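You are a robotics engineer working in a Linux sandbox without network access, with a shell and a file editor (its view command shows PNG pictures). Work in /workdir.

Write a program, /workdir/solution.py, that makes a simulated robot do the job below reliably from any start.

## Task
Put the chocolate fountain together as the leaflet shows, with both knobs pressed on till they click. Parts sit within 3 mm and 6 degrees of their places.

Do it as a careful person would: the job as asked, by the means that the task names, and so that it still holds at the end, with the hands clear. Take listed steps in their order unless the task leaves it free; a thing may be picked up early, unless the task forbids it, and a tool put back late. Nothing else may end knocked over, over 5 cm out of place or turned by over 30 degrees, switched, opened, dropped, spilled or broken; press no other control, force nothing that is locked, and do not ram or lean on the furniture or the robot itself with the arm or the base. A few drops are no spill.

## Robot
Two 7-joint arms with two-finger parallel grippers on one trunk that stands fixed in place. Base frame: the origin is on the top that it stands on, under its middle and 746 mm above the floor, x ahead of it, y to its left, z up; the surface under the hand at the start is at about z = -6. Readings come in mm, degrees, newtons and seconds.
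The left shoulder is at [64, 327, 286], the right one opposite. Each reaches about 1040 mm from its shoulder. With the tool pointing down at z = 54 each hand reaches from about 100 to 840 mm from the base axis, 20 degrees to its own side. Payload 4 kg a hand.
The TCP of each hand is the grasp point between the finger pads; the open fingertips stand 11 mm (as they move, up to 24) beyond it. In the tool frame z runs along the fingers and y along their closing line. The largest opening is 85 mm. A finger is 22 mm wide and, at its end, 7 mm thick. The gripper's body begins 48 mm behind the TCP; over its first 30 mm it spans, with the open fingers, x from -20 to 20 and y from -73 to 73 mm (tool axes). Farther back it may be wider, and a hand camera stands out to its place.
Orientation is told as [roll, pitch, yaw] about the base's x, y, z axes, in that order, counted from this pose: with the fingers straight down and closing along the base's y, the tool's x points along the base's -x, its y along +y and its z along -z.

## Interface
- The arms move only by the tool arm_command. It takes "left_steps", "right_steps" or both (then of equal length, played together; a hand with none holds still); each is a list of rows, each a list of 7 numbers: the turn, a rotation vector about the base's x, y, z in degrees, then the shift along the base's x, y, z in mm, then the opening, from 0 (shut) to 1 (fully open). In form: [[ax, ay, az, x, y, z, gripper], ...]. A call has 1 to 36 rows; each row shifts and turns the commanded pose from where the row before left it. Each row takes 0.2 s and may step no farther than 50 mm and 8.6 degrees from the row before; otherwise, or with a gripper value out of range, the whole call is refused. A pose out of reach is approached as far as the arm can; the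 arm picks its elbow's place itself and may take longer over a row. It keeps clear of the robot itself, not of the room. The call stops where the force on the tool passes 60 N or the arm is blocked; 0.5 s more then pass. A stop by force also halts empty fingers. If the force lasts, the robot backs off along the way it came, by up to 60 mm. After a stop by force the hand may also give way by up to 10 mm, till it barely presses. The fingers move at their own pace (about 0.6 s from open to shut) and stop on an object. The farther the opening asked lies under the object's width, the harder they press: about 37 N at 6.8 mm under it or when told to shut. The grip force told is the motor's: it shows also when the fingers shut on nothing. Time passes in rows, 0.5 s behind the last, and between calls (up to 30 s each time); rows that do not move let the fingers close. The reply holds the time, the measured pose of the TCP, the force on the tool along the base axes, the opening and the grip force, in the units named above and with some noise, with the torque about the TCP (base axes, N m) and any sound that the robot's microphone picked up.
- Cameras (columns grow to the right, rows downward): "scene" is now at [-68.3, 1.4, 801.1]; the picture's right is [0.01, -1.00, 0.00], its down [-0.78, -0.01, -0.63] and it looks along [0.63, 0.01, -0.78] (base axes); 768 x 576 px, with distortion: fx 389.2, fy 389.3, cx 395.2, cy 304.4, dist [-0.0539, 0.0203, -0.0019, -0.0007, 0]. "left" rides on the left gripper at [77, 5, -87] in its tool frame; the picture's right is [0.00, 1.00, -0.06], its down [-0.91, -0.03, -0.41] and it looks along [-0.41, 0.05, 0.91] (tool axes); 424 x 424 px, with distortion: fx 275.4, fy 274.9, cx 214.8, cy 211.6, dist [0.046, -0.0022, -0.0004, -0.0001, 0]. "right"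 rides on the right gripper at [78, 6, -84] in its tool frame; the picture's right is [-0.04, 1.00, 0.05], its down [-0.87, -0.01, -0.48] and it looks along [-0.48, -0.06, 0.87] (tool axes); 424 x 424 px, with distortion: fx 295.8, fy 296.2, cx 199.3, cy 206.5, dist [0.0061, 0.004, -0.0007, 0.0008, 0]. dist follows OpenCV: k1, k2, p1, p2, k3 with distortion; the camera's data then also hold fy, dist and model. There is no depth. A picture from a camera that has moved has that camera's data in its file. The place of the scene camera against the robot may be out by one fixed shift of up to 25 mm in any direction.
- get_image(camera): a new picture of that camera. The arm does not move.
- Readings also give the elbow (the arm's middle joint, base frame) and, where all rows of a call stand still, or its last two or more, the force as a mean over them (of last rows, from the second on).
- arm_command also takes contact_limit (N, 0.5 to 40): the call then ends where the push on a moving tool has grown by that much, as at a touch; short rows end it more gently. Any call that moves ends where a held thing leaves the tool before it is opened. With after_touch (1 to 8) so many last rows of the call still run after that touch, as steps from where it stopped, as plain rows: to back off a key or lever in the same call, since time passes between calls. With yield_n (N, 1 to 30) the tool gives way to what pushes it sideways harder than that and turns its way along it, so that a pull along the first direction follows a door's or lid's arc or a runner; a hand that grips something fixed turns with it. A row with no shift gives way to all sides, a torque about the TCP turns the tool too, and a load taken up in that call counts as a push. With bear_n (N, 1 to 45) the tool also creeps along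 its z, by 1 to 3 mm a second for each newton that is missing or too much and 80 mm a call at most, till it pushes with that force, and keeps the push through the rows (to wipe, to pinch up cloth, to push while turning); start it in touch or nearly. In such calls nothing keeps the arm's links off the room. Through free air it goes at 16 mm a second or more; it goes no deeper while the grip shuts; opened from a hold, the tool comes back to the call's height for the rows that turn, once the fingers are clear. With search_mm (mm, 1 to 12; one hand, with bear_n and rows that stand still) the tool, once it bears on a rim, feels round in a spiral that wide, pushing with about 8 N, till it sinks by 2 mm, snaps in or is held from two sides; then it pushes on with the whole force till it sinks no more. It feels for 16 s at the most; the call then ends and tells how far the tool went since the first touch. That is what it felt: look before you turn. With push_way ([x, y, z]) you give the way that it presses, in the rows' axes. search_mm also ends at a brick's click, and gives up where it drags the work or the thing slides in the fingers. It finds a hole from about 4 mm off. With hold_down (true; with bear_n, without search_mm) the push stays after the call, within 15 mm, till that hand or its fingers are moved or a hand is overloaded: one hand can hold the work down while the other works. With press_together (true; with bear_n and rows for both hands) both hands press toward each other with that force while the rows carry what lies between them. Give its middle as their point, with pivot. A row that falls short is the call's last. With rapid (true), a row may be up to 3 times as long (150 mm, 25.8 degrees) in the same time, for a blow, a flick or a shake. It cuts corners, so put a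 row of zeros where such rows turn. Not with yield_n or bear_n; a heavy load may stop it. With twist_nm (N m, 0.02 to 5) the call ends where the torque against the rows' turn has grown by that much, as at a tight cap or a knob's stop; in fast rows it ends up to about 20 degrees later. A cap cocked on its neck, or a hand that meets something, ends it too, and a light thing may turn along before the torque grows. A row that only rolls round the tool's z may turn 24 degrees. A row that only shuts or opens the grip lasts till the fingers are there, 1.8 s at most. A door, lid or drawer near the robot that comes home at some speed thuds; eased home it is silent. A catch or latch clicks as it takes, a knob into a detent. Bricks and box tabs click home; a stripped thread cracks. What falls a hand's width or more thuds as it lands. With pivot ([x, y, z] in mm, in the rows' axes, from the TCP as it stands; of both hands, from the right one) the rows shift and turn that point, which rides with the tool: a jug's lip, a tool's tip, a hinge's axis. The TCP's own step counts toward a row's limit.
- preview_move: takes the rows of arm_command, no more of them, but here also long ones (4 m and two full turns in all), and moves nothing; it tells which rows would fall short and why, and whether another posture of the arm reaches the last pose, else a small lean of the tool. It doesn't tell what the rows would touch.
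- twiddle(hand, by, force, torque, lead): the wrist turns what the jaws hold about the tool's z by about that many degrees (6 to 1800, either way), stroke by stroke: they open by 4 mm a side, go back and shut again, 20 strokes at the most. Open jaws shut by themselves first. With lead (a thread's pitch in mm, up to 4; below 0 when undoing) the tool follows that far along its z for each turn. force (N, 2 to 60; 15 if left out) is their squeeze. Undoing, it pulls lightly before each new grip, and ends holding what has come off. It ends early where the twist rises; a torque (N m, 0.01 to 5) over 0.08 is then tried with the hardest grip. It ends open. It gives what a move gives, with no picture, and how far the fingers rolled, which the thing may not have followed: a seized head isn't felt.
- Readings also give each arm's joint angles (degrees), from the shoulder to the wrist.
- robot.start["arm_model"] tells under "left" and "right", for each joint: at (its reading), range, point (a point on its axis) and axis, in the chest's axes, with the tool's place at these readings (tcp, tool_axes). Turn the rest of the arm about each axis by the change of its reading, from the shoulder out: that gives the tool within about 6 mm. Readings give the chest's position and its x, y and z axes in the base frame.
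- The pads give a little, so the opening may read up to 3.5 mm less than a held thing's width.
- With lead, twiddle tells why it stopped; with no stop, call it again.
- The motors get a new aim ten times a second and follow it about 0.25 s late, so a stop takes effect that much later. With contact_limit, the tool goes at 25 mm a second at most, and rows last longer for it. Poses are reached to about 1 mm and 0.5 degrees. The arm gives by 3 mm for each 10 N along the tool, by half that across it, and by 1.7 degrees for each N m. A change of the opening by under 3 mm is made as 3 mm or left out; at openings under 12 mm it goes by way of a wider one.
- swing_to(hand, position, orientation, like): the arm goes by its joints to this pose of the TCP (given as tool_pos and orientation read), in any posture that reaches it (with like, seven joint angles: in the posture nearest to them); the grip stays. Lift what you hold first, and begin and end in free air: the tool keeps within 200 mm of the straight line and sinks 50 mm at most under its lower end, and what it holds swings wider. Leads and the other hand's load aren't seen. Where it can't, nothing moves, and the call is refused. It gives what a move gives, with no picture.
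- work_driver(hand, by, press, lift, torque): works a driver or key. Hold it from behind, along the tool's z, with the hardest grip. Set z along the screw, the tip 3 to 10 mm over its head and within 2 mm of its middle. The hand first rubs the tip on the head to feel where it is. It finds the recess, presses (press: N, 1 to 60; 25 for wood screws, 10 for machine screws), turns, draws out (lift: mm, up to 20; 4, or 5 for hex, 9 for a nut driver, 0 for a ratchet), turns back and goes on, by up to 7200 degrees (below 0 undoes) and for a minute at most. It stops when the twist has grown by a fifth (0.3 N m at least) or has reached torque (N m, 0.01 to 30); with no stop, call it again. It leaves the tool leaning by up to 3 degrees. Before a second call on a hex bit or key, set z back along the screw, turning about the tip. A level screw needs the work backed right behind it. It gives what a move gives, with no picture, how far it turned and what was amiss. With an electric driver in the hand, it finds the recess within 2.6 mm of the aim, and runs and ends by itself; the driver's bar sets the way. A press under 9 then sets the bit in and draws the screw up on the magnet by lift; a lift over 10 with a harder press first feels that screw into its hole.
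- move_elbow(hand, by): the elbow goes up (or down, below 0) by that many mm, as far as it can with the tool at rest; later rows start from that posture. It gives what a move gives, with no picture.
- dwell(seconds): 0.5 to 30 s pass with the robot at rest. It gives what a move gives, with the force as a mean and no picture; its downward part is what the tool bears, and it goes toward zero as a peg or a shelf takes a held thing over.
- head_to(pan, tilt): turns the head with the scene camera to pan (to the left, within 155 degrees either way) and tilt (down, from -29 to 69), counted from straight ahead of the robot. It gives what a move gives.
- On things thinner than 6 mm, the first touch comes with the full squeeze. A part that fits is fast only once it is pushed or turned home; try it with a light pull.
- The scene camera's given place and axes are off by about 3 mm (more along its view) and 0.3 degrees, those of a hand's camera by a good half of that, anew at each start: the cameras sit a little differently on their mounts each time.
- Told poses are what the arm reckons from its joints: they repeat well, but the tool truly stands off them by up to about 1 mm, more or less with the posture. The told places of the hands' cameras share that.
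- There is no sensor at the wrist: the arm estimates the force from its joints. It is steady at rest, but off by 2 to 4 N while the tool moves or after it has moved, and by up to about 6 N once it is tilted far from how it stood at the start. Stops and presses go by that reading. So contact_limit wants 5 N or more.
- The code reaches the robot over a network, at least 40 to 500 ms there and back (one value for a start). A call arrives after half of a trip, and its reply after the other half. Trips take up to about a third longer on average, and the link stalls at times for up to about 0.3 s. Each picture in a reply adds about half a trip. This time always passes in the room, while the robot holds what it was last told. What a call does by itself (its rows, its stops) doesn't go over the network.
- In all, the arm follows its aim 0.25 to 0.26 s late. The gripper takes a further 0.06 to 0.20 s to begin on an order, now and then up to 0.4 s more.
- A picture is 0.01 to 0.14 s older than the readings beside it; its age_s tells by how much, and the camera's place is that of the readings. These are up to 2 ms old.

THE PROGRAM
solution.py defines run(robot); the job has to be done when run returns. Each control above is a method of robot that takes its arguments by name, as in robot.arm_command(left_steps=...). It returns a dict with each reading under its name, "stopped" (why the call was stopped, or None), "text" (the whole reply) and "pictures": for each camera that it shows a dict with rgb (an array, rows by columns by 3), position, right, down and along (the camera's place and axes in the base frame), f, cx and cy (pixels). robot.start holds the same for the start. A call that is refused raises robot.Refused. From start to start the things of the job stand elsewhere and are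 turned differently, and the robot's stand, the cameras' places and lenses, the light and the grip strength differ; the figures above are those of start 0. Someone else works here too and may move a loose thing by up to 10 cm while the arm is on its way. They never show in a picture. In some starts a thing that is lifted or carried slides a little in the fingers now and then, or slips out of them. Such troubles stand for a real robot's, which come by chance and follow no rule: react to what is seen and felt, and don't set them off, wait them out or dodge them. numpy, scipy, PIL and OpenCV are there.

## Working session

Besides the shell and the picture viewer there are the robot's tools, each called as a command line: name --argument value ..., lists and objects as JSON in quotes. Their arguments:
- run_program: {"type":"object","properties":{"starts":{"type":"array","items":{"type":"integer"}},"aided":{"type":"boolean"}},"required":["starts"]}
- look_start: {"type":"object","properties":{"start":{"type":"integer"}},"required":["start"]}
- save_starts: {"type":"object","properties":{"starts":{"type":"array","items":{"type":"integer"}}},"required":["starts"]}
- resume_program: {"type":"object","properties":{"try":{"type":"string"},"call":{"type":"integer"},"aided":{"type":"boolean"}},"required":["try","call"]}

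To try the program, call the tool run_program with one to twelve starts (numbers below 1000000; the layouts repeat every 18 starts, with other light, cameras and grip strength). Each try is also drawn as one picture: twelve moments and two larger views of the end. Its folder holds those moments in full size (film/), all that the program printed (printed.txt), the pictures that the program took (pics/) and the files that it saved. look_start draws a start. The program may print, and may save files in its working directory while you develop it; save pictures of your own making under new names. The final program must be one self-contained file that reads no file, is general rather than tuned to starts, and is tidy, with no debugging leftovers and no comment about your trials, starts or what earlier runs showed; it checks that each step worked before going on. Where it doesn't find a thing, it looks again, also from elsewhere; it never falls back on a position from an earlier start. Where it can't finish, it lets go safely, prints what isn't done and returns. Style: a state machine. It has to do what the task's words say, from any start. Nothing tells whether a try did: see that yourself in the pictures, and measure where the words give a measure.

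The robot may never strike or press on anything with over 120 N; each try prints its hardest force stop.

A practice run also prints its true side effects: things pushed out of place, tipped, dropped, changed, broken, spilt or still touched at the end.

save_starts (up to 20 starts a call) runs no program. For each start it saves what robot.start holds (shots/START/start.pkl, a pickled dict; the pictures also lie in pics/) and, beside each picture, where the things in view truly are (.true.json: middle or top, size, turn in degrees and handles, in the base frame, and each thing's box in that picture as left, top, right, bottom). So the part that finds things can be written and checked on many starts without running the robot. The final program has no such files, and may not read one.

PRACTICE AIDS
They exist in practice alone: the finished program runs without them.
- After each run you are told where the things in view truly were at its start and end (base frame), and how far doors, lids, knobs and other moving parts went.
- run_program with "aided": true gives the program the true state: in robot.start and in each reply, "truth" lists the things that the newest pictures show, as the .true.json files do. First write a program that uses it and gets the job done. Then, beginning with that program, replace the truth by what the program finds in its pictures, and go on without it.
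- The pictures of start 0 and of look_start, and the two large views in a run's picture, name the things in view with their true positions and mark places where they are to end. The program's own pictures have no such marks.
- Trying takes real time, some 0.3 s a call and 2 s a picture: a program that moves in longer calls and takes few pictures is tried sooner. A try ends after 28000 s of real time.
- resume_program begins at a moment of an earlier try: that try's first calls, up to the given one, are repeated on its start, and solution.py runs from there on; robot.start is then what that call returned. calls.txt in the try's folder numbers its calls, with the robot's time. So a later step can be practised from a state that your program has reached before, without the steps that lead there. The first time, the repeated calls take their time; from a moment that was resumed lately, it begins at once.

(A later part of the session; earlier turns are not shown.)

```bash
cd /workdir && cat src/e_zbench.py src/f_arm.py
```

```text
class Part(Body):
    """A loose part; its pose is None while it is not known."""

    def __init__(self, kind, shape):
        super().__init__(shape, None)
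        self.kind, self.seated = kind, False


def refit(views, body, others, shift=4.0, tilt=8.0, reaches=(4.5, 3, 3, 1.5, 1.5)):
    """The body moved onto the pictures' edges, by about the given shift and tilt at most."""
    def moved(x):
        R = turn(x[3:6]) @ turn(body.pose.axis * x[6])
        return [Body(body.shape, body.pose.turned(R, body.middle).moved(x[:3]))]
    spin = 60 if isinstance(body.shape, Auger) else 1e-3
    return moved(fit(views, moved, np.r_[np.ones(3) * shift, np.ones(3) * tilt, spin], others, reaches))[0]


class Bench:
    """What is known of the work place: the fountain's base, the leaflet, the loose parts and the cameras' mounts."""

    def __init__(self):
        self.mounts = {name: Pose() for name in ("scene", "left", "right")}
        self.board_tints = {}
        self.fountain, self.scale = None, 1.0
        self.leaflet, self.parts = [], []

    def at(self, points):
        return self.fountain(np.asarray(points, float) * self.scale)

    def base(self):
        return [*fountain_bodies(self.fountain, self.scale)[:-1], Body(Block(*PANEL, self.scale), self.fountain)]

    def ground(self):
        table = Block((-900, -1100, -90), (600, 1100, BOARD[0][2]), self.scale)
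        return [Body(table, self.fountain), Body(Block(*BOARD, self.scale), self.fountain)]

    def things(self, without=None):
        """All that stands on the table and the board."""
        return self.base() + self.leaflet + [part for part in self.parts if part.pose and part is not without]

    def floor(self, points):
        """Height of the table, the board, the panel or the bowl under each point."""
        local = self.fountain.local(points) / self.scale
        height = np.full(len(local), float(BOARD[0][2]))
        for low, high in (BOARD, PANEL):
            height[np.all((local[:, :2] > low[:2]) & (local[:, :2] < high[:2]), axis=1)] = high[2]
        radius, (rim, bottom) = norm(local[:, :2]), BOWL[6:8]
        height = np.where(radius < rim[0], np.interp(radius, *zip(bottom, rim)), height)
        return self.fountain.p[2] + height * self.scale

    def calibrate(self, views, reaches):
        """Fits the base's pose and scale together with the errors of the cameras' told poses."""
        names = list(self.mounts)

        def bodies(x):
            pose, scale = Pose(self.fountain.p + x[:3], turn(UP * x[3]) @ self.fountain.R), self.scale + x[4]
            return [*fountain_bodies(pose, scale), Body(Block(*PANEL, scale), pose), Body(Block(*BOARD, scale), pose)]

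        def mount(name, x):
            error = x[5:].reshape(-1, 6)[names.index(name)]
            return Pose(error[:3], turn(error[3:]))

        spread = [8, 8, 6, 3, 0.03] + [15] * 3 + [0.3] * 3 + [1.7, 1.7, 2.5, 0.2, 0.2, 0.2] * 2
        start = np.concatenate([np.zeros(5)] + [np.r_[pose.p, rotvec_of(pose.R)] for pose in self.mounts.values()])
        x = fit(views, bodies, spread, self.things()[len(self.base()):], reaches,
                lambda view, x: view.told @ mount(view.name, x), start)
        self.fountain, self.scale = bodies(x)[0].pose, self.scale + x[4]
        self.mounts.update({name: mount(name, x) for name in names})

    def register(self, view, hiders):
        """Shifts a view's camera so that the fountain, as built so far, lies on the picture's edges."""
        fixed = [*fountain_bodies(self.fountain, self.scale), self.base()[-1], *(part for part in self.parts if part.seated)]
        camera = view.camera
        view.shift = view.shift + fit([view], lambda _: fixed, (0.5, 0.5, 0.3), hiders, (3, 2.25, 1.5),
                                      lambda _, x: camera.moved(x))

    def learn_tints(self, views):
        board = self.at(grid((-120, 160), (-400, 420), 20))
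        for name in self.mounts:
            samples = [view.tints(board, self.things()) for view in views if view.name == name]
            self.board_tints[name] = np.median(np.concatenate(samples), axis=0)

    def upright_poses(self, shape, places):
        """Ways and middles for a part that stands, or leans over an edge of the board."""
        standing = np.c_[places[:, :2], self.floor(places)] + shape.middle
        if isinstance(shape, Auger):
            return [([turn(UP * spin) for spin in range(0, 360, 90)], standing)]
        poses = [([np.eye(3)], standing)]
        local = self.fountain.local(places)[:, :2]
        low, high = (np.array(corner[:2]) * self.scale for corner in BOARD)
        for axis, sense in itertools.product((0, 1), (1, -1)):
            beyond = sense * (local[:, axis] - (high if sense > 0 else low)[axis])
            along = (local[:, 1 - axis] > low[1 - axis]) & (local[:, 1 - axis] < high[1 - axis])
            band = along & (beyond > -2) & (beyond < 0.8 * shape.radius)
            if band.any() and shape.height < 2 * shape.radius:
                slope = min(-BOARD[0][2] * self.scale / (1.45 * shape.radius), 0.7)
                axes = turn_onto(UP, UP + sense * slope * self.fountain.R[:, axis])
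                feet = np.c_[places[band, :2], self.fountain.p[2] - slope * beyond[band]]
                poses.append(([axes], feet + axes @ shape.middle))
        return poses

    def fallen_poses(self, shape, places):
        """Ways and middles for a part that lies on its side or upside down."""
        spots = np.c_[places[:, :2], self.floor(places)]
        step = 6 if isinstance(shape, Auger) else 15
        poses = [] if isinstance(shape, Auger) else [([turn([180, 0, 0])], spots + shape.middle)]
        if shape.height > 0.96 * shape.radius:
            poses.append(([turn(UP * yaw) @ turn([0, 90, 0]) for yaw in range(0, 360, step)], spots + UP * shape.radius))
        return poses

    def measure(self, views, body, others, **spread):
        """Refits a part at rest; one that comes out nearly upright on the floor is set exactly so."""
        body = refit(views, body, others, **spread)
        floor = self.floor(body.middle[None])[0]
        if angle_between(body.pose.axis, UP) < 6 and abs(body.pose.p[2] - floor) < 3:
            level = body.pose.turned(turn_onto(body.pose.axis, UP), body.middle)
            body = refit(views, Body(body.shape, level.moved(UP * (floor - level.p[2]))), others,
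                         (2, 2, 1e-3), 1e-3, (2.25, 1.5))
        return body

    def locate(self, part, views, places, fallen=False):
        """Looks for a part at the places, and sets its pose if it is there."""
        others = [Body(body.shape.filled, body.pose) if isinstance(body, Part) else body for body in self.things(part)]
        if fallen:
            spots = np.c_[places[:, :2], self.floor(places) + min(part.shape.radius, part.shape.height / 2)]
            votes = [view.shows(spots, others) * (view.striking[view.cells(view.pixels(spots))] - 0.5) for view in views]
            places = places[np.sum(votes, axis=0) > 0]
        rough = []
        for ways, middles in (self.fallen_poses if fallen else self.upright_poses)(part.shape, places):
            middles = middles[gaps(as_balls(middles)[:, None], others) > 2]
            for axes, scores in zip(ways, sweep(views, part.shape, ways, middles, others)):
                for i in peaks(scores, middles, 8, 14):
                    body = centred(part.shape, middles[i], axes)
                    rough.append((scores[i] + 0.32 * gleam(part.kind, body, views, others), body))
        best, part.pose, tried = LEAST_MARK.get(part.kind, 0.42), None, []
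        for _, body in sorted(rough, key=lambda entry: -entry[0]):
            if len(tried) < 10 and sum(norm(body.middle - middle) < 30 for middle in tried) < 4:
                tried.append(body.middle)
                near = [view for view in views if view.shows(body.middle[None], others)[0]]
                body = self.measure(near, body, others)
                mark = self.mark(part.kind, body, near, others)
                if mark > best and gaps(as_balls(body.pose(part.shape.skin(8))), others + self.ground()) > -4:
                    best, part.pose = mark, body.pose
        return part.pose is not None

    def mark(self, kind, body, views, others):
        """How well the pictures bear out that a part of this kind is there."""
        core = Body(getattr(body.shape, "core", body.shape), body.pose)
        skin = body.pose(core.shape.skin(4))
        tints = [tint for view in views for tint in view.tints(skin, [core, *others]) - self.board_tints[view.name]]
        low, high = TINTS.get(kind, STEEL_TINT)
        if not tints or np.any((np.median(tints, axis=0) < low) | (np.median(tints, axis=0) > high)):
            return 0.0
        share, sight = support(views, body, others)
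        return (share + 0.22 * gleam(kind, body, views, others)) * sight / (sight + 0.15)


# -------------------------------------------------------------------- moving

class Setback(Exception):
    """A step did not work out; the job recovers and tries again."""


TOLD_ZERO = np.diag([-1.0, 1.0, -1.0])
OPEN = 85.0


def about(axis, degrees):
    """A stack of rotations about the y (1) or z (2) axis."""
    c, s = np.cos(np.radians(degrees)), np.sin(np.radians(degrees))
    i, j = (axis + 1) % 3, (axis + 2) % 3
    R = np.zeros(np.shape(degrees) + (3, 3))
    R[..., axis, axis], R[..., i, i], R[..., j, j], R[..., j, i], R[..., i, j] = 1, c, c, s, -s
    return R


class Link:
    """The connection to the robot, with its latest readings."""

    def __init__(self, robot):
        self.robot, self.readings = robot, dict(robot.start)

    def call(self, control, **arguments):
        try:
            reply = getattr(self.robot, control)(**arguments)
        except self.robot.Refused as refusal:
            raise Setback(f"{control} was refused: {refusal}") from None
        self.readings.update(reply)
        return reply


class Arm:
    """One arm: its kinematics, the room it takes up, and its moves."""

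    SWIVELS = np.array([0.0, -25, 25, -50, 50, -75, 75])
    EXITS = [(25, 0), (55, 0), (110, 0), (110, 70), (170, 0), (190, 110), (225, 0), (280, 60), (330, 170), (0, -80), (90, -80)]

    def __init__(self, link, name):
        self.link, self.name = link, name
        self.side = 1 if name == "left" else -1
        self.aim, self.opening = self.pose, OPEN
        self.load, self.least_width = None, 0.0
        self.read_model(link.readings["arm_model"][name])
        picture = link.readings["pictures"].get(name) or link.call("get_image", camera=name)["pictures"][name]
        self.camera = self.pose.inverse() @ camera_pose(picture)
        self.rest = self.high_posture(390)

    def read_model(self, model):
        """Link lengths and joint senses, from the model turned back to its upright zero posture."""
        frame = Pose(self.link.readings["chest position"], np.array(self.link.readings["chest axes"]).T)
        points, senses = [], []
        for point, axis, angle in zip(model["point"], model["axis"], model["at"]):
            points.append(frame(point))
            senses.append(np.sign(np.sum(frame.R @ axis)))
            frame = frame @ Pose().turned(turn(-angle * unit(axis)), np.array(point))
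        self.senses, self.limits = np.array(senses), np.array(model["range"])
        self.shoulder = np.array([*points[0][:2], points[1][2]])
        self.upper, self.fore = points[3][2] - points[1][2], points[5][2] - points[3][2]
        self.offsets = points[2][1] - points[0][1], points[5][1] - points[2][1]
        self.hand = frame(model["tcp"])[2] - points[5][2]
        self.flange = frame.R @ np.array(model["tool_axes"]).T

    def reading(self, what):
        return np.array(self.link.readings[f"{self.name}_{what}"], float)

    @property
    def pose(self):
        told = Rotation.from_euler("xyz", self.reading("orientation"), degrees=True)
        return Pose(self.reading("tool_pos"), told.as_matrix() @ TOLD_ZERO)

    @property
    def joints(self):
        return self.reading("joint angles")

    @property
    def width(self):
        return float(self.reading("gripper_width"))

    def forward(self, joints):
        """Elbow, wrist, TCP and tool axes for rows of joint angles."""
        q = (joints * self.senses).T
        upper = about(2, q[0]) @ about(1, q[1])
        rolled = upper @ about(2, q[2])
        fore = rolled @ about(1, q[3])
        axes = fore @ about(2, q[4]) @ about(1, q[5]) @ about(2, q[6]) @ self.flange
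        elbow = self.shoulder + upper @ [0, self.offsets[0], self.upper]
        wrist = elbow + fore @ [0, self.offsets[1], self.fore]
        return elbow, wrist, wrist + self.hand * axes[..., 2], axes

    def postures(self, pose):
        """Joint angles for a pose, one row for each elbow swivel and wrist flip, and how awkward each is."""
        target = pose.p - self.hand * pose.axis - self.shoulder
        (a, b), c3, s3 = self.offsets, np.cos(np.radians(self.SWIVELS)), np.sin(np.radians(self.SWIVELS))
        u, v = 2 * self.upper * self.fore, 2 * a * self.fore * s3
        rest = (target @ target - a * a - b * b - 2 * a * b * c3 - self.upper ** 2 - self.fore ** 2) / np.hypot(u, v)
        q4 = np.arctan2(v, u) + np.arccos(np.clip(rest, -1, 1))
        out = self.fore * np.sin(q4)
        wx, wy, wz = out * c3 - b * s3, a + out * s3 + b * c3, self.upper + self.fore * np.cos(q4)
        level = np.sqrt(np.maximum(target[:2] @ target[:2] - wy ** 2, 0))
        q1 = np.arctan2(target[1], target[0]) - np.arctan2(wy, level)
        q2 = np.arctan2(level, target[2]) - np.arctan2(wx, wz)
        q1, q2, q4 = np.degrees([q1, q2, q4])
        fore = about(2, q1) @ about(1, q2) @ about(2, self.SWIVELS) @ about(1, q4)
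        W = fore.transpose(0, 2, 1) @ pose.R @ self.flange.T
        q5, q6, q7 = np.degrees([np.arctan2(W[:, 1, 2], W[:, 0, 2]), np.arccos(np.clip(W[:, 2, 2], -1, 1)),
                                 np.arctan2(W[:, 2, 1], -W[:, 2, 0])])
        rows = np.concatenate([np.stack([q1, q2, self.SWIVELS, q4, q5 + flip, q6 * sense, q7 + flip], axis=1)
                               for flip, sense in ((0, 1), (180, -1))])
        joints = (rows * self.senses + 180) % 360 - 180
        room = np.minimum(joints - self.limits[:, 0], self.limits[:, 1] - joints).min(axis=1)
        cost = (np.abs(joints[:, 2]) / 60 + np.abs(joints[:, 4]) / 200 + np.maximum(25 - room, 0) / 10
                + np.maximum(20 - np.abs(joints[:, 5]), 0) / 10 + np.maximum(np.abs(joints[:, 0]) - 80, 0) / 5
                + np.maximum(np.abs(joints[:, 3]) - 120, 0) / 5)
        reached = np.tile((np.abs(rest) < 1) & (level > 0), 2) & (room > 7)
        return joints, np.where(reached, cost, np.inf)

    def link_balls(self, joints):
        elbow, wrist, _, _ = self.forward(joints)
        share = np.linspace(0, 1, 7)[:, None]
        centres = np.concatenate([elbow[:, None] + 0.7 * share * (self.shoulder - elbow)[:, None],
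                                  elbow[:, None] + share * (wrist - elbow)[:, None]], axis=1)
        return as_balls(centres, 54.0)

    def balls(self, joints):
        """Arm, hand and load as balls, for rows of joint angles."""
        _, _, tcp, axes = self.forward(joints)
        local = hand_balls(round(self.width))
        if self.load:
            local = np.concatenate([local, as_balls(self.load.pose(self.load.shape.skin(14)))])
        placed = np.repeat(local[None], len(joints), axis=0)
        placed[..., :3] = local[:, :3] @ axes.transpose(0, 2, 1) + tcp[:, None]
        return np.concatenate([placed, self.link_balls(joints)], axis=1)

    def hand_bodies(self, pose):
        return [Body(block, pose) for block in [Block((-22, -75, -95), (22, 75, -44)), *finger_blocks(self.width, 1.5)]]

    def bodies(self, joints):
        """The arm in a posture, as something in the way of the other arm or of a camera."""
        elbow, wrist, tcp, axes = self.forward(joints)
        pose = Pose(tcp, axes)
        ends = [self.shoulder * [1, 1, 0], self.shoulder, elbow, wrist, pose([0, 0, -120])]
        rods = [Body(Revolved([(0, -40), (54, -40), (54, norm(b - a) + 40), (0, norm(b - a) + 40)]),
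                     Pose(a, turn_onto(UP, b - a))) for a, b in zip(ends, ends[1:])]
        return [*rods, Body(Block((30, -48, -165), (105, 48, -75)), pose), *self.hand_bodies(pose)]

    def leg_is_free(self, start, end, obstacles, margins):
        """Whether the joints' straight way keeps clear; at its ends it may be as near as the margins say."""
        share = np.linspace(0, 1, int(np.abs(end - start) @ [0.5, 0.5, 0.3, 0.4, 0.2, 0.25, 0.1]) + 3)
        joints = start + share[:, None] * (end - start)
        tcp = self.forward(joints)[2]
        wanted = np.minimum(28, np.minimum(margins[0] + 0.15 * norm(tcp - tcp[0]), margins[1] + 0.15 * norm(tcp - tcp[-1])))
        return all(np.all(gaps(self.balls(joints[i::3]), obstacles) >= wanted[i::3]) for i in range(3))

    def route(self, goal, obstacles):
        """Postures that lead clear of the obstacles to the goal, by way of raised poses if need be."""
        start = self.joints
        margins = np.minimum(gaps(self.balls(np.array([start, goal])), obstacles) - 3, 28)

        def exits(joints, margin):
            _, _, tcp, axes = self.forward(joints)
            inward = unit((self.shoulder - tcp) * [1, 1, 0])
            found = [(joints, margin)]
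            for rise, back in self.EXITS:
                options, cost = self.postures(Pose(tcp + rise * UP + back * inward, axes))
                change = np.where(np.isfinite(cost), np.abs(options - joints).max(axis=1), np.inf)
                if change.min() < 70 and self.leg_is_free(joints, options[change.argmin()], obstacles, (margin, 28)):
                    found.append((options[change.argmin()], 28))
            return found

        if self.leg_is_free(start, goal, obstacles, margins):
            return [goal]
        pairs = sorted(itertools.product(exits(start, margins[0]), exits(goal, margins[1])),
                       key=lambda pair: norm(pair[0][0] - start) + norm(pair[1][0] - goal))
        for middles in ([], [(self.high_posture(420), 28)], [(self.high_posture(520), 28)]):
            for first, last in pairs:
                stops = [first, *middles, last]
                if all(self.leg_is_free(a[0], b[0], obstacles, (a[1], b[1])) for a, b in zip(stops, stops[1:])):
                    return [joints for joints, _ in stops] + [goal]
        return []

    def high_posture(self, height):
        """The arm at its own side, with the hand over everything on the table."""
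        options, cost = self.postures(Pose([400, 440 * self.side, height], tool_axes(15 * self.side, 10)))
        return options[cost.argmin()]

    def travel(self, goal, obstacles):
        stops = self.route(goal, obstacles)
        if not stops:
            raise Setback(f"no clear way for the {self.name} arm")
        self.follow(stops)

    def follow(self, stops):
        here = self.joints
        for stop in stops:
            if np.abs(stop - here).max() > 0.3:
                self.swing(here, stop)
            here = stop

    def swing(self, start, end):
        """Goes by the joints, in pieces short enough for each to be taken straight."""
        _, _, tcp, axes = self.forward(np.linspace(start, end, 9))
        bulge = norm(tcp - np.linspace(tcp[0], tcp[-1], 9)).max()
        if bulge > 90 or tcp[:, 2].min() < min(tcp[0, 2], tcp[-1, 2]) - 20 or np.abs(end - start).max() > 150:
            self.swing(start, (start + end) / 2)
            self.swing((start + end) / 2, end)
            return
        angles = Rotation.from_matrix(axes[-1] @ TOLD_ZERO).as_euler("xyz", degrees=True)
        reply = self.link.call("swing_to", hand=self.name, position=tcp[-1].tolist(), orientation=angles.tolist(),
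                               like=end.tolist())
        arrived = not reply["stopped"] and norm(self.pose.p - tcp[-1]) < 8
        self.aim = Pose(tcp[-1], axes[-1]) if arrived else self.pose
        self.check_load()
        if not arrived:
            raise Setback(f"the {self.name} arm was stopped on its way: {reply['stopped']}")

    def rows(self, steps, openings=None, **options):
        """Runs rows of turn and shift, and keeps track of the commanded pose."""
        openings = [self.opening] * len(steps) if openings is None else openings
        rows = [[*map(float, step), float(opening) / OPEN] for step, opening in zip(steps, openings)]
        reply = self.link.call("arm_command", **{f"{self.name}_steps": rows}, **options)
        total, self.opening = np.sum(steps, axis=0), openings[-1]
        if reply["stopped"]:
            total = total * np.clip((self.pose.p - self.aim.p) @ total[3:] / max(total[3:] @ total[3:], 1e-9), 0, 1)
        self.aim = Pose(self.aim.p + total[3:], turn(total[:3]) @ self.aim.R)
        if norm(self.aim.p - self.pose.p) > 20:
            self.aim = self.pose
        self.check_load()
        return reply

    def glide(self, goal, speed=100.0, touch=None):
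        """Goes straight to a pose; tells whether it got there without being stopped."""
        step = np.r_[rotvec_of(goal.R @ self.aim.R.T), goal.p - self.aim.p]
        count = int(np.clip(np.ceil(max(norm(step[:3]) / 4, norm(step[3:]) / (0.2 * speed))), 1, 36))
        return not self.rows([step / count] * count, **({"contact_limit": touch} if touch else {}))["stopped"]

    def set_opening(self, width, count=1):
        widths = np.linspace(self.opening, np.clip(width, 0, OPEN), count + 1)[1:]
        self.rows([np.zeros(6)] * (count + 1), [*widths, widths[-1]])

    def check_load(self):
        if self.load and self.width < self.least_width:
            self.load = None
            raise Setback(f"the part has left the {self.name} hand")
```

```bash
cd /workdir && cat src/g_plan.py src/h_job.py dev/debug.py dev/exp.py
```

```text
# ------------------------------------------------------------------ planning

# seat: where the part's foot ends, in the fountain's frame; rims: the heights of its foot at which it
# starts to slide over something; top: the highest point under it.
Step = collections.namedtuple("Step", "kind seat rims top")
STEPS = [
    Step("seal ring", (0, 0, 60), (76,), 92),
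    Step("auger", (0, 0, 76), (92,), 92),
    Step("tube", (0, 0, 67), (223, 84), 234),
    Step("large tier", (0, 0, 83), (109,), 234),
    Step("tube", (0, 0, 121), (223, 129), 234),
    Step("medium tier", (0, 0, 137), (163,), 234),
    Step("tube", (0, 0, 175), (223, 183), 234),
    Step("small tier", (0, 0, 191), (217,), 237),
    Step("crown", (0, 0, 229), (237,), 237),
    Step("heat knob", (-30, 140, 41), (51,), 51),
    Step("motor knob", (30, 140, 41), (51,), 51),
]

# low: how far down the part the pads come; width: the part's width there; tilts: of the tool against its axis.
Grip = collections.namedtuple("Grip", "low width tilts")
GRIPS = {
    "seal ring": Grip(1.2, 46, (0, 10, 20, 30)),
    "auger": Grip(122, 20.6, (0, 15, 30, 45)),
    "tube": Grip(38.5, 30.4, (15, 30, 45, 52, 60, 70, 80, 90, 98, 106, 114)),
    "large tier": Grip(25, 46, (30, 45, 52, 60, 70, 80)),
    "medium tier": Grip(25, 46, (15, 30, 45, 52, 60, 70, 80)),
    "small tier": Grip(25, 46, (0, 15, 30, 45, 60)),
    "crown": Grip(14, 54, (0, 15, 30, 45)),
    "heat knob": Grip(7, 26.2, (0, 10, 20, 30, 45)),
    "motor knob": Grip(7, 26.2, (0, 10, 20, 30, 45)),
}
STANDOFF = 70.0
HOVER = 14.0
SLACK = 18.0
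LIFT = 45.0
CARRY_COSTS = 1 / np.array([300, 300, 200, 300, 60, 100, 150])
MAST = Body(Block((-160, -70, 0), (40, 70, 880)), Pose())

Plan = collections.namedtuple("Plan", "cost arm part grip pick place")


def grip_pose(kind, tilt, scale):
    """The tool in a part's frame when it holds the part at a tilt."""
    low, width, _ = GRIPS[kind]
    axes, sine = tool_axes(0, tilt), np.sin(np.radians(tilt))
    tips = np.array([12 * np.sqrt(sine), 0, low * scale + 11 * sine])
    return Pose(tips - tip_reach(width * scale) * axes[:, 2], axes)


def crowding(balls, loose, fixed):
    """A cost for how near the hand's balls come to things; only the fingers may come close to what is fixed."""
    fingers, body = balls[balls[:, 3] < 12], balls[balls[:, 3] >= 12]
    finger_room, body_room = gaps(fingers, loose), gaps(body, loose + fixed)
    if finger_room < 2.5 or body_room < 9 or gaps(fingers, fixed) < 0:
        return np.inf
    return 4 * max(0.0, 1 - finger_room / 16) ** 2 + 4 * max(0.0, 1 - body_room / 28) ** 2


def backward(tool):
    return -STANDOFF * tool.axis


class Passage:
    """A way for the tool to come straight to a part's pose and to leave it again."""

    def __init__(self, arm, pose, path, postures, awkwardness, scene):
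        self.arm, self.pose, self.path, self.postures, self.scene = arm, pose, path, postures, scene
        self.awkwardness = awkwardness

    def cost(self):
        width, loose, fixed = self.scene
        if gaps(self.arm.link_balls(self.postures), loose + fixed).min() < 12:
            return np.inf
        first, _, tool, last = self.path
        stations = [(hand_balls(round(width + SLACK)), tool.moved((end.p - tool.p) * share))
                    for end in (first, last) for share in (0, 0.15, 0.35, 0.6, 1)]
        balls = [np.c_[pose(local[:, :3]), local[:, 3]] for local, pose in [(hand_balls(round(width)), tool), *stations]]
        return self.awkwardness + crowding(np.concatenate(balls), loose, fixed)


def passages(arm, pose, grip, before, after, scene):
    """The passages within the arm's reach, all round the part's axis."""
    found = []
    for azimuth in range(0, 360, 10):
        turned = pose @ Pose(R=turn(UP * azimuth))
        tool = turned @ grip
        path = [tool.moved(shift) for shift in (before(tool), before(tool) / 2, 0, after(tool))]
        joints, costs = map(np.array, zip(*map(arm.postures, path)))
        costs = costs.max(axis=0) + np.abs(np.diff(joints, axis=0)).max(axis=(0, 2)) / 40 + 3 * tool.R[2, 1] ** 2
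        for rows in np.split(np.arange(len(costs)), 2):
            row = rows[costs[rows].argmin()]
            if costs[row] < 7:
                found.append(Passage(arm, turned, path, joints[:, row], costs[row], scene))
    return found


def plan_move(arm, bench, part, seat, rise, obstacles):
    """The best way for an arm to take a part and to lower it onto a seat from some way above; None if there is none."""
    others = [other for other in bench.parts if other.pose and other is not part]
    scene = (GRIPS[part.kind].width * bench.scale,
             obstacles + bench.leaflet + [other for other in others if not other.seated],
             bench.ground() + bench.base() + [other for other in others if other.seated])
    best = Plan(np.inf, *[None] * 5)
    for tilt in GRIPS[part.kind].tilts:
        grip = grip_pose(part.kind, tilt, bench.scale)
        picks = passages(arm, part.pose, grip, backward, lambda _: LIFT * UP, scene)
        places = picks and passages(arm, seat, grip, lambda _: rise * UP, backward, scene)
        if not places:
            continue
        lifted, hovering = np.array([p.postures[-1] for p in picks]), np.array([p.postures[0] for p in places])
        effort = (np.abs(lifted[:, None] - hovering) @ CARRY_COSTS + np.abs(lifted - arm.rest)[:, 4:5] / 200
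                  + tilt / 30 + max(0.0, -arm.side * part.middle[1]) / 300)
        bounds = effort + np.add.outer([p.awkwardness for p in picks], [p.awkwardness for p in places])
        for i, j in zip(*np.unravel_index(np.argsort(bounds, axis=None), bounds.shape)):
            if bounds[i, j] >= best.cost:
                break
            if effort[i, j] + picks[i].cost + places[j].cost < best.cost:
                best = Plan(effort[i, j] + picks[i].cost + places[j].cost, arm, part, grip, picks[i], places[j])
    return best if best.arm else None


def vantages(arm, points, views, distances, hiders, rng):
    """Postures from which the arm's camera shows much of what the views have not shown well, best first."""
    earlier = [(view.shows(points, hiders), unit(view.camera.p - points)) for view in views]
    need = np.prod([np.where(seen, 0.4, 1) for seen, _ in earlier] + [np.ones(len(points))], axis=0)
    options = []
    for target in rng.choice(points, 500, p=need / need.sum()):
        axes = tool_axes(bearing(target - arm.shoulder) + rng.uniform(-110, 110), rng.uniform(-15, 65))
        tool = Pose(target - axes @ (arm.camera.p + rng.uniform(*distances) * arm.camera.axis), axes)
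        joints, costs = arm.postures(tool)
        if costs.min() < 2.5:
            camera = tool @ arm.camera
            x, y, z = camera.local(points).T
            seen = (np.abs(x) < 0.6 * z) & (y > -0.6 * z) & (y < np.where(np.abs(x) < 0.25 * z, 0.5, 0.1) * z)
            for body in hiders:
                seen[seen] = ~body.hides(points[seen], camera.p)
            worth = need * seen * (distances[0] / norm(camera.p - points))
            for before, way in earlier:
                worth = worth * np.where(before & (angle_between(way, camera.p - points) < 30), 0.3, 1)
            posture = joints[costs.argmin()]
            options.append((worth.sum() / (1 + np.abs(posture - arm.joints).max() / 600), posture))
    return [posture for worth, posture in sorted(options, key=lambda option: -option[0]) if worth > 0]


# ------------------------------------------------------------------- the job

class Job:
    """The state machine: each state is a method that returns the next one."""

    def __init__(self, robot):
        self.link = Link(robot)
        self.arms = [Arm(self.link, name) for name in ("left", "right")]
        self.bench = Bench()
        self.rng = np.random.default_rng(0)
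        self.unknown = [Body(Block((200, -900, -50), (1200, 900, 290)), Pose())]
        self.todo = list(STEPS)
        self.plan = self.seat = None
        self.views = []

    def run(self):
        state = self.overview
        while state:
            state = state()

    # --- helpers

    @property
    def step(self):
        return self.todo[0]

    def other(self, arm):
        return self.arms[arm is self.arms[0]]

    def obstacles(self, arm):
        other = self.other(arm)
        known = self.bench.things() + self.bench.ground() if self.bench.fountain else []
        return [MAST, *other.bodies(other.joints), *self.unknown, *known]

    def park(self, arm):
        if np.abs(arm.joints - arm.rest).max() > 8:
            arm.travel(arm.rest, self.obstacles(arm))

    def picture(self, name):
        picture = self.link.call("get_image", camera=name)["pictures"][name]
        blockers = [body for arm in self.arms
                    for body in (arm.hand_bodies(arm.pose) if arm.name == name else arm.bodies(arm.joints))]
        return View(picture, name, self.bench.mounts, blockers)

    def look_at(self, arm, points, views, distances):
        """A list with one new view of the points by the arm's camera; empty if the arm can get none."""
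        obstacles = self.obstacles(arm)
        free = (posture for posture in vantages(arm, points, views, distances, self.bench.things(), self.rng)
                if gaps(arm.balls(posture[None]), obstacles)[0] > 18)
        for posture in itertools.islice(free, 4):
            stops = arm.route(posture, obstacles)
            if stops:
                arm.follow(stops)
                return [self.picture(arm.name)]
        return []

    # --- states

    def overview(self):
        """Clears the head camera's view, and finds the fountain's base and the leaflet roughly."""
        bench = self.bench
        for arm in self.arms:
            if arm.pose.p[2] < 365:
                arm.glide(arm.pose.moved(UP * (370 - arm.pose.p[2])))
        for arm in self.arms:
            self.park(arm)
        for pan, tilt in ((0, 52), (-15, 48), (15, 48), (0, 40)):
            self.link.call("head_to", pan=pan, tilt=tilt)
            view = self.picture("scene")
            found = find_fountain([view], grid((300, 850), (-350, 350), 5, 8), range(-90, 90, 3))
            leaflet = found and find_leaflet(view, found[0], found[0].p[2] - 14)
            if leaflet:
                (bench.fountain, bench.scale), bench.leaflet, self.views = found, leaflet, [view]
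                self.unknown = [Body(Block((-220, -500, -50), (270, 520, 170)), bench.fountain)]
                return self.survey
        raise Setback("the fountain's base and its leaflet are not in sight")

    def survey(self):
        """Looks at the base and the board with both hands, measures them, and finds the parts."""
        bench, (scene,) = self.bench, self.views
        base = bench.at([*circle((0, 0, 90), 95)[::3], *DISCS, (0, 0, 92)]) + UP
        board = bench.at(grid((-200, 250), (-440, 470), 40, 15))
        close, wide = [], []
        for arm in self.arms:
            own = []
            for distances in ((300, 340), (230, 280), (230, 280)):
                own += self.look_at(arm, base, own, distances)
            close += own
            half = board[arm.side * bench.fountain.local(board)[:, 1] > -40]
            for _ in range(4):
                wide += self.look_at(arm, half, close + wide, (310, 420))
            self.park(arm)
        rough, yaw = bench.fountain, round(bearing(bench.fountain.R[:, 0]))
        places = np.concatenate([grid((-40, 40), (-40, 40), 3, z) + rough.p * [1, 1, 0] for z in (-8, 0, 8, 16, 24)])
        found = find_fountain(close[::2], places, range(yaw - 8, yaw + 9))
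        if not found:
            raise Setback("the hands' cameras do not show the fountain's base")
        bench.fountain, bench.scale = found
        bench.mounts["scene"] = Pose((bench.fountain.p - rough.p) @ scene.told.R)
        self.views = [scene, *close, *wide]
        bench.calibrate(self.views, (9, 6, 4.5, 3, 2.25, 1.5))
        bench.leaflet = find_leaflet(scene, bench.fountain, bench.at(BOARD[0])[2]) or bench.leaflet
        bench.learn_tints(self.views)
        bench.parts = [Part(kind, shape) for kind, shape in part_shapes(bench.scale).items()
                       for step in STEPS if step.kind == kind]
        places = bench.at(grid((-240, 280), (-500, 520), 3.5))
        for fallen, part in itertools.product((False, True), bench.parts):
            if not part.pose:
                bench.locate(part, self.views, places, fallen)
        bench.calibrate(self.views, (2.25, 1.5, 1.5))
        self.unknown = []
        return self.choose

    def choose(self):
        if not self.todo:
            return self.finish
        bench, step = self.bench, self.step
        seat = Pose(bench.at(step.seat))
        rise = (step.top - step.seat[2]) * bench.scale + HOVER
        plans = [plan_move(arm, bench, part, seat, rise, [MAST, *self.other(arm).bodies(self.other(arm).rest)])
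                 for arm in self.arms for part in bench.parts if part.kind == step.kind and part.pose and not part.seated]
        self.plan = min(filter(None, plans), key=lambda plan: plan.cost, default=None)
        if not self.plan:
            raise Setback(f"no way to take the {step.kind}")
        return self.reach

    def reach(self):
        bench, (_, arm, part, grip, pick, _) = self.bench, self.plan
        self.park(self.other(arm))
        if arm.opening < OPEN:
            arm.set_opening(OPEN)
        arm.travel(pick.postures[0], self.obstacles(arm))
        view = self.picture(arm.name)
        others = bench.things(part)
        body = bench.measure([view], part, others, shift=2, tilt=3)
        mark = bench.mark(part.kind, body, [view], others)
        log("reach", mark, body.middle - part.middle, angle_between(body.pose.axis, part.pose.axis))
        if mark < 0.3:
            bench.locate(part, [view, self.picture("scene")], part.middle + grid((-130, 130), (-130, 130), 3))
            return self.choose
        part.pose = body.pose
        return self.grasp

    def grasp(self):
        bench, (_, arm, part, grip, pick, _) = self.bench, self.plan
        width = GRIPS[part.kind].width * bench.scale
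        tool = Pose(part.pose.p, turn_onto(pick.pose.axis, part.pose.axis) @ pick.pose.R) @ grip
        arm.set_opening(width + SLACK)
        arm.glide(tool.moved(-30 * tool.axis), 60)
        if not arm.glide(tool, 20, touch=7):
            raise Setback(f"the hand met something on its way to the {part.kind}")
        self.picture(arm.name)
        if part.kind == "seal ring":
            arm.set_opening(width - self.variant[0], self.variant[1])
        else:
            arm.set_opening(width - 9)
        log("grasp", width, arm.width, arm.reading("finger_force"))
        self.picture(arm.name)
        arm.load, arm.least_width = Body(part.shape, arm.pose.inverse() @ part.pose), width - 6
        part.pose = None
        arm.glide(tool.moved(45 * UP), 50)
        return self.carry

    def carry(self):
        _, arm, part, grip, _, place = self.plan
        arm.travel(place.postures[0], self.obstacles(arm))
        return self.align

    def align(self):
        bench, (_, arm, part, grip, _, place) = self.bench, self.plan
        view = self.picture(arm.name)
        held = Body(part.shape, arm.pose @ arm.load.pose)
        bench.register(view, [held])
        shift, view.shift = view.shift, np.zeros(3)
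        seen = refit([view], held, bench.things(), 1.5, 1.5)
        log("align", shift, (seen.middle - held.middle), angle_between(seen.pose.axis, held.pose.axis),
            support([view], held, bench.things()), support([view], seen, bench.things()))
        arm.load.pose = arm.pose.inverse() @ seen.pose
        self.seat = Pose(place.pose.p - shift, turn_onto(seen.pose.axis, UP) @ seen.pose.R) @ arm.load.pose.inverse()
        return self.lower

    def lower(self):
        arm, step = self.plan.arm, self.step
        stages = []
        for rim in step.rims:
            height = (rim - step.seat[2]) * self.bench.scale
            stages += [(height + 4, 25), (height - 4, 5)]
        for height, speed in stages + [(2.5, 12), (-4, 4)]:
            pose = self.seat.moved(UP * height)
            free = arm.glide(pose, speed, touch=6)
            log("lower", round(height, 1), free, arm.pose.p - self.seat.p, arm.reading("contact_force"))
            if not free:
                break
        self.picture(arm.name)
        return self.release

    def release(self):
        bench, (_, arm, part, grip, _, place) = self.bench, self.plan
        part.pose, arm.load = arm.pose @ arm.load.pose, None
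        if "knob" in part.kind:
            for force in (12, 22, 33, 45):
                r = arm.rows([np.zeros(6)] * 8, bear_n=force)
                log("press", force, arm.pose.p - self.seat.p, arm.reading("contact_force"), r["text"][-300:])
                if "click" in r["text"]:
                    break
        if part.kind == "seal ring":
            widths = np.linspace(arm.opening, OPEN, 7)
            steps = [np.r_[0, 0, 0, -d * arm.aim.axis] for d in np.diff(tip_reach(widths))]
            arm.rows([np.r_[0, 0, 0, 0, 0, 1.5], *steps], [widths[0], *widths[1:]])
        else:
            arm.set_opening(GRIPS[part.kind].width * bench.scale + SLACK)
        arm.glide(arm.aim.moved(backward(arm.aim)), 50)
        arm.set_opening(OPEN)
        view = self.picture(arm.name)
        bench.register(view, [part])
        seen = refit([view], part, bench.things(part), 2, 3)
        log("release", part.kind, part.pose.p - place.pose.p, seen.pose.p - place.pose.p, angle_between(seen.pose.axis, UP),
            support([view], seen, bench.things(part)))
        part.pose, part.seated = seen.pose, True
        self.todo.pop(0)
        return self.choose

    def finish(self):
        for arm in self.arms:
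            self.park(arm)


def run(robot):
    Job(robot).run()


import pickle,traceback,time
np.set_printoptions(precision=2,suppress=True,linewidth=170,legacy='1.25')
_L=[]; _REC=[]
def log(*a):
    _L.append('[%d] '%len(_REC)+' '.join('%.2f'%x if isinstance(x,float) else str(np.round(x,2)) if isinstance(x,tuple) else str(x) for x in a))
class _Rec:
    def __init__(s,r): s.r=r; s.Refused=r.Refused; s.start=r.start
    def __getattr__(s,k):
        def f(**a):
            try: rep=getattr(s.r,k)(**a)
            except s.Refused as e: _REC.append((k,a,str(e))); log('REFUSED',k,str(e)); raise
            _REC.append((k,a,rep))
            ex={q:v for q,v in rep.items() if 'sound' in q or 'reach' in q}
            if ex or rep.get('stopped'): log('   *',k,rep.get('stopped'),ex)
            return rep
        return f
def _wrap(name):
    f=getattr(Job,name)
    def g(self):
        t=time.process_time()
        try: r=f(self)
        except Setback as e: log('SETBACK in',name,str(e)); raise
        if name=='choose' and self.plan and self.todo:
            p=self.plan; log('== plan',p.part.kind,p.arm.name,'tilt',round(angle_between(p.grip.axis,-UP)),'az',round(bearing((p.pick.pose@p.grip).R[:,1]))+90,round(bearing((p.place.pose@p.grip).R[:,1]))+90,'cost',float(p.pick.cost),float(p.place.cost),'cpu',time.process_time()-t,'clock',self.link.readings['clock'])
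        if name=='survey': log('survey',self.bench.fountain.p,float(self.bench.scale*100),len(self.views),'cpu',time.process_time()-t,[(p.kind[:3],p.pose and p.middle.round()) for p in self.bench.parts])
        return r
    g.__name__=name
    setattr(Job,name,g)
_seen=False
for _n in list(vars(Job)):
    _seen|=_n=='overview'
    if _seen and callable(vars(Job)[_n]): _wrap(_n)
def run(robot):
    try: Job(_Rec(robot)).run()
    except Exception: log(traceback.format_exc()); print(_L[-1][-400:])
    open('log.txt','w').write('\n'.join(_L)+'\n')
    for k,a,r in _REC:
        for p in (r.get('pictures') or {}).values() if isinstance(r,dict) else (): p['rgb']=cv2.imencode('.png',np.asarray(p['rgb']))[1]
    pickle.dump((robot.start,_REC),open('rec.pkl','wb'))

_oi=Job.__init__
def _ni(self,robot):
    _oi(self,robot)
    k=int(abs(robot.start['left_tool_pos'][0])*10)%6
    self.variant=[(2.5,6),(4.5,1),(4.5,7),(7,1),(7,8),(10,8)][k]; log('variant',self.variant)
    self.todo=[STEPS[0],STEPS[9]]
Job.__init__=_ni
```

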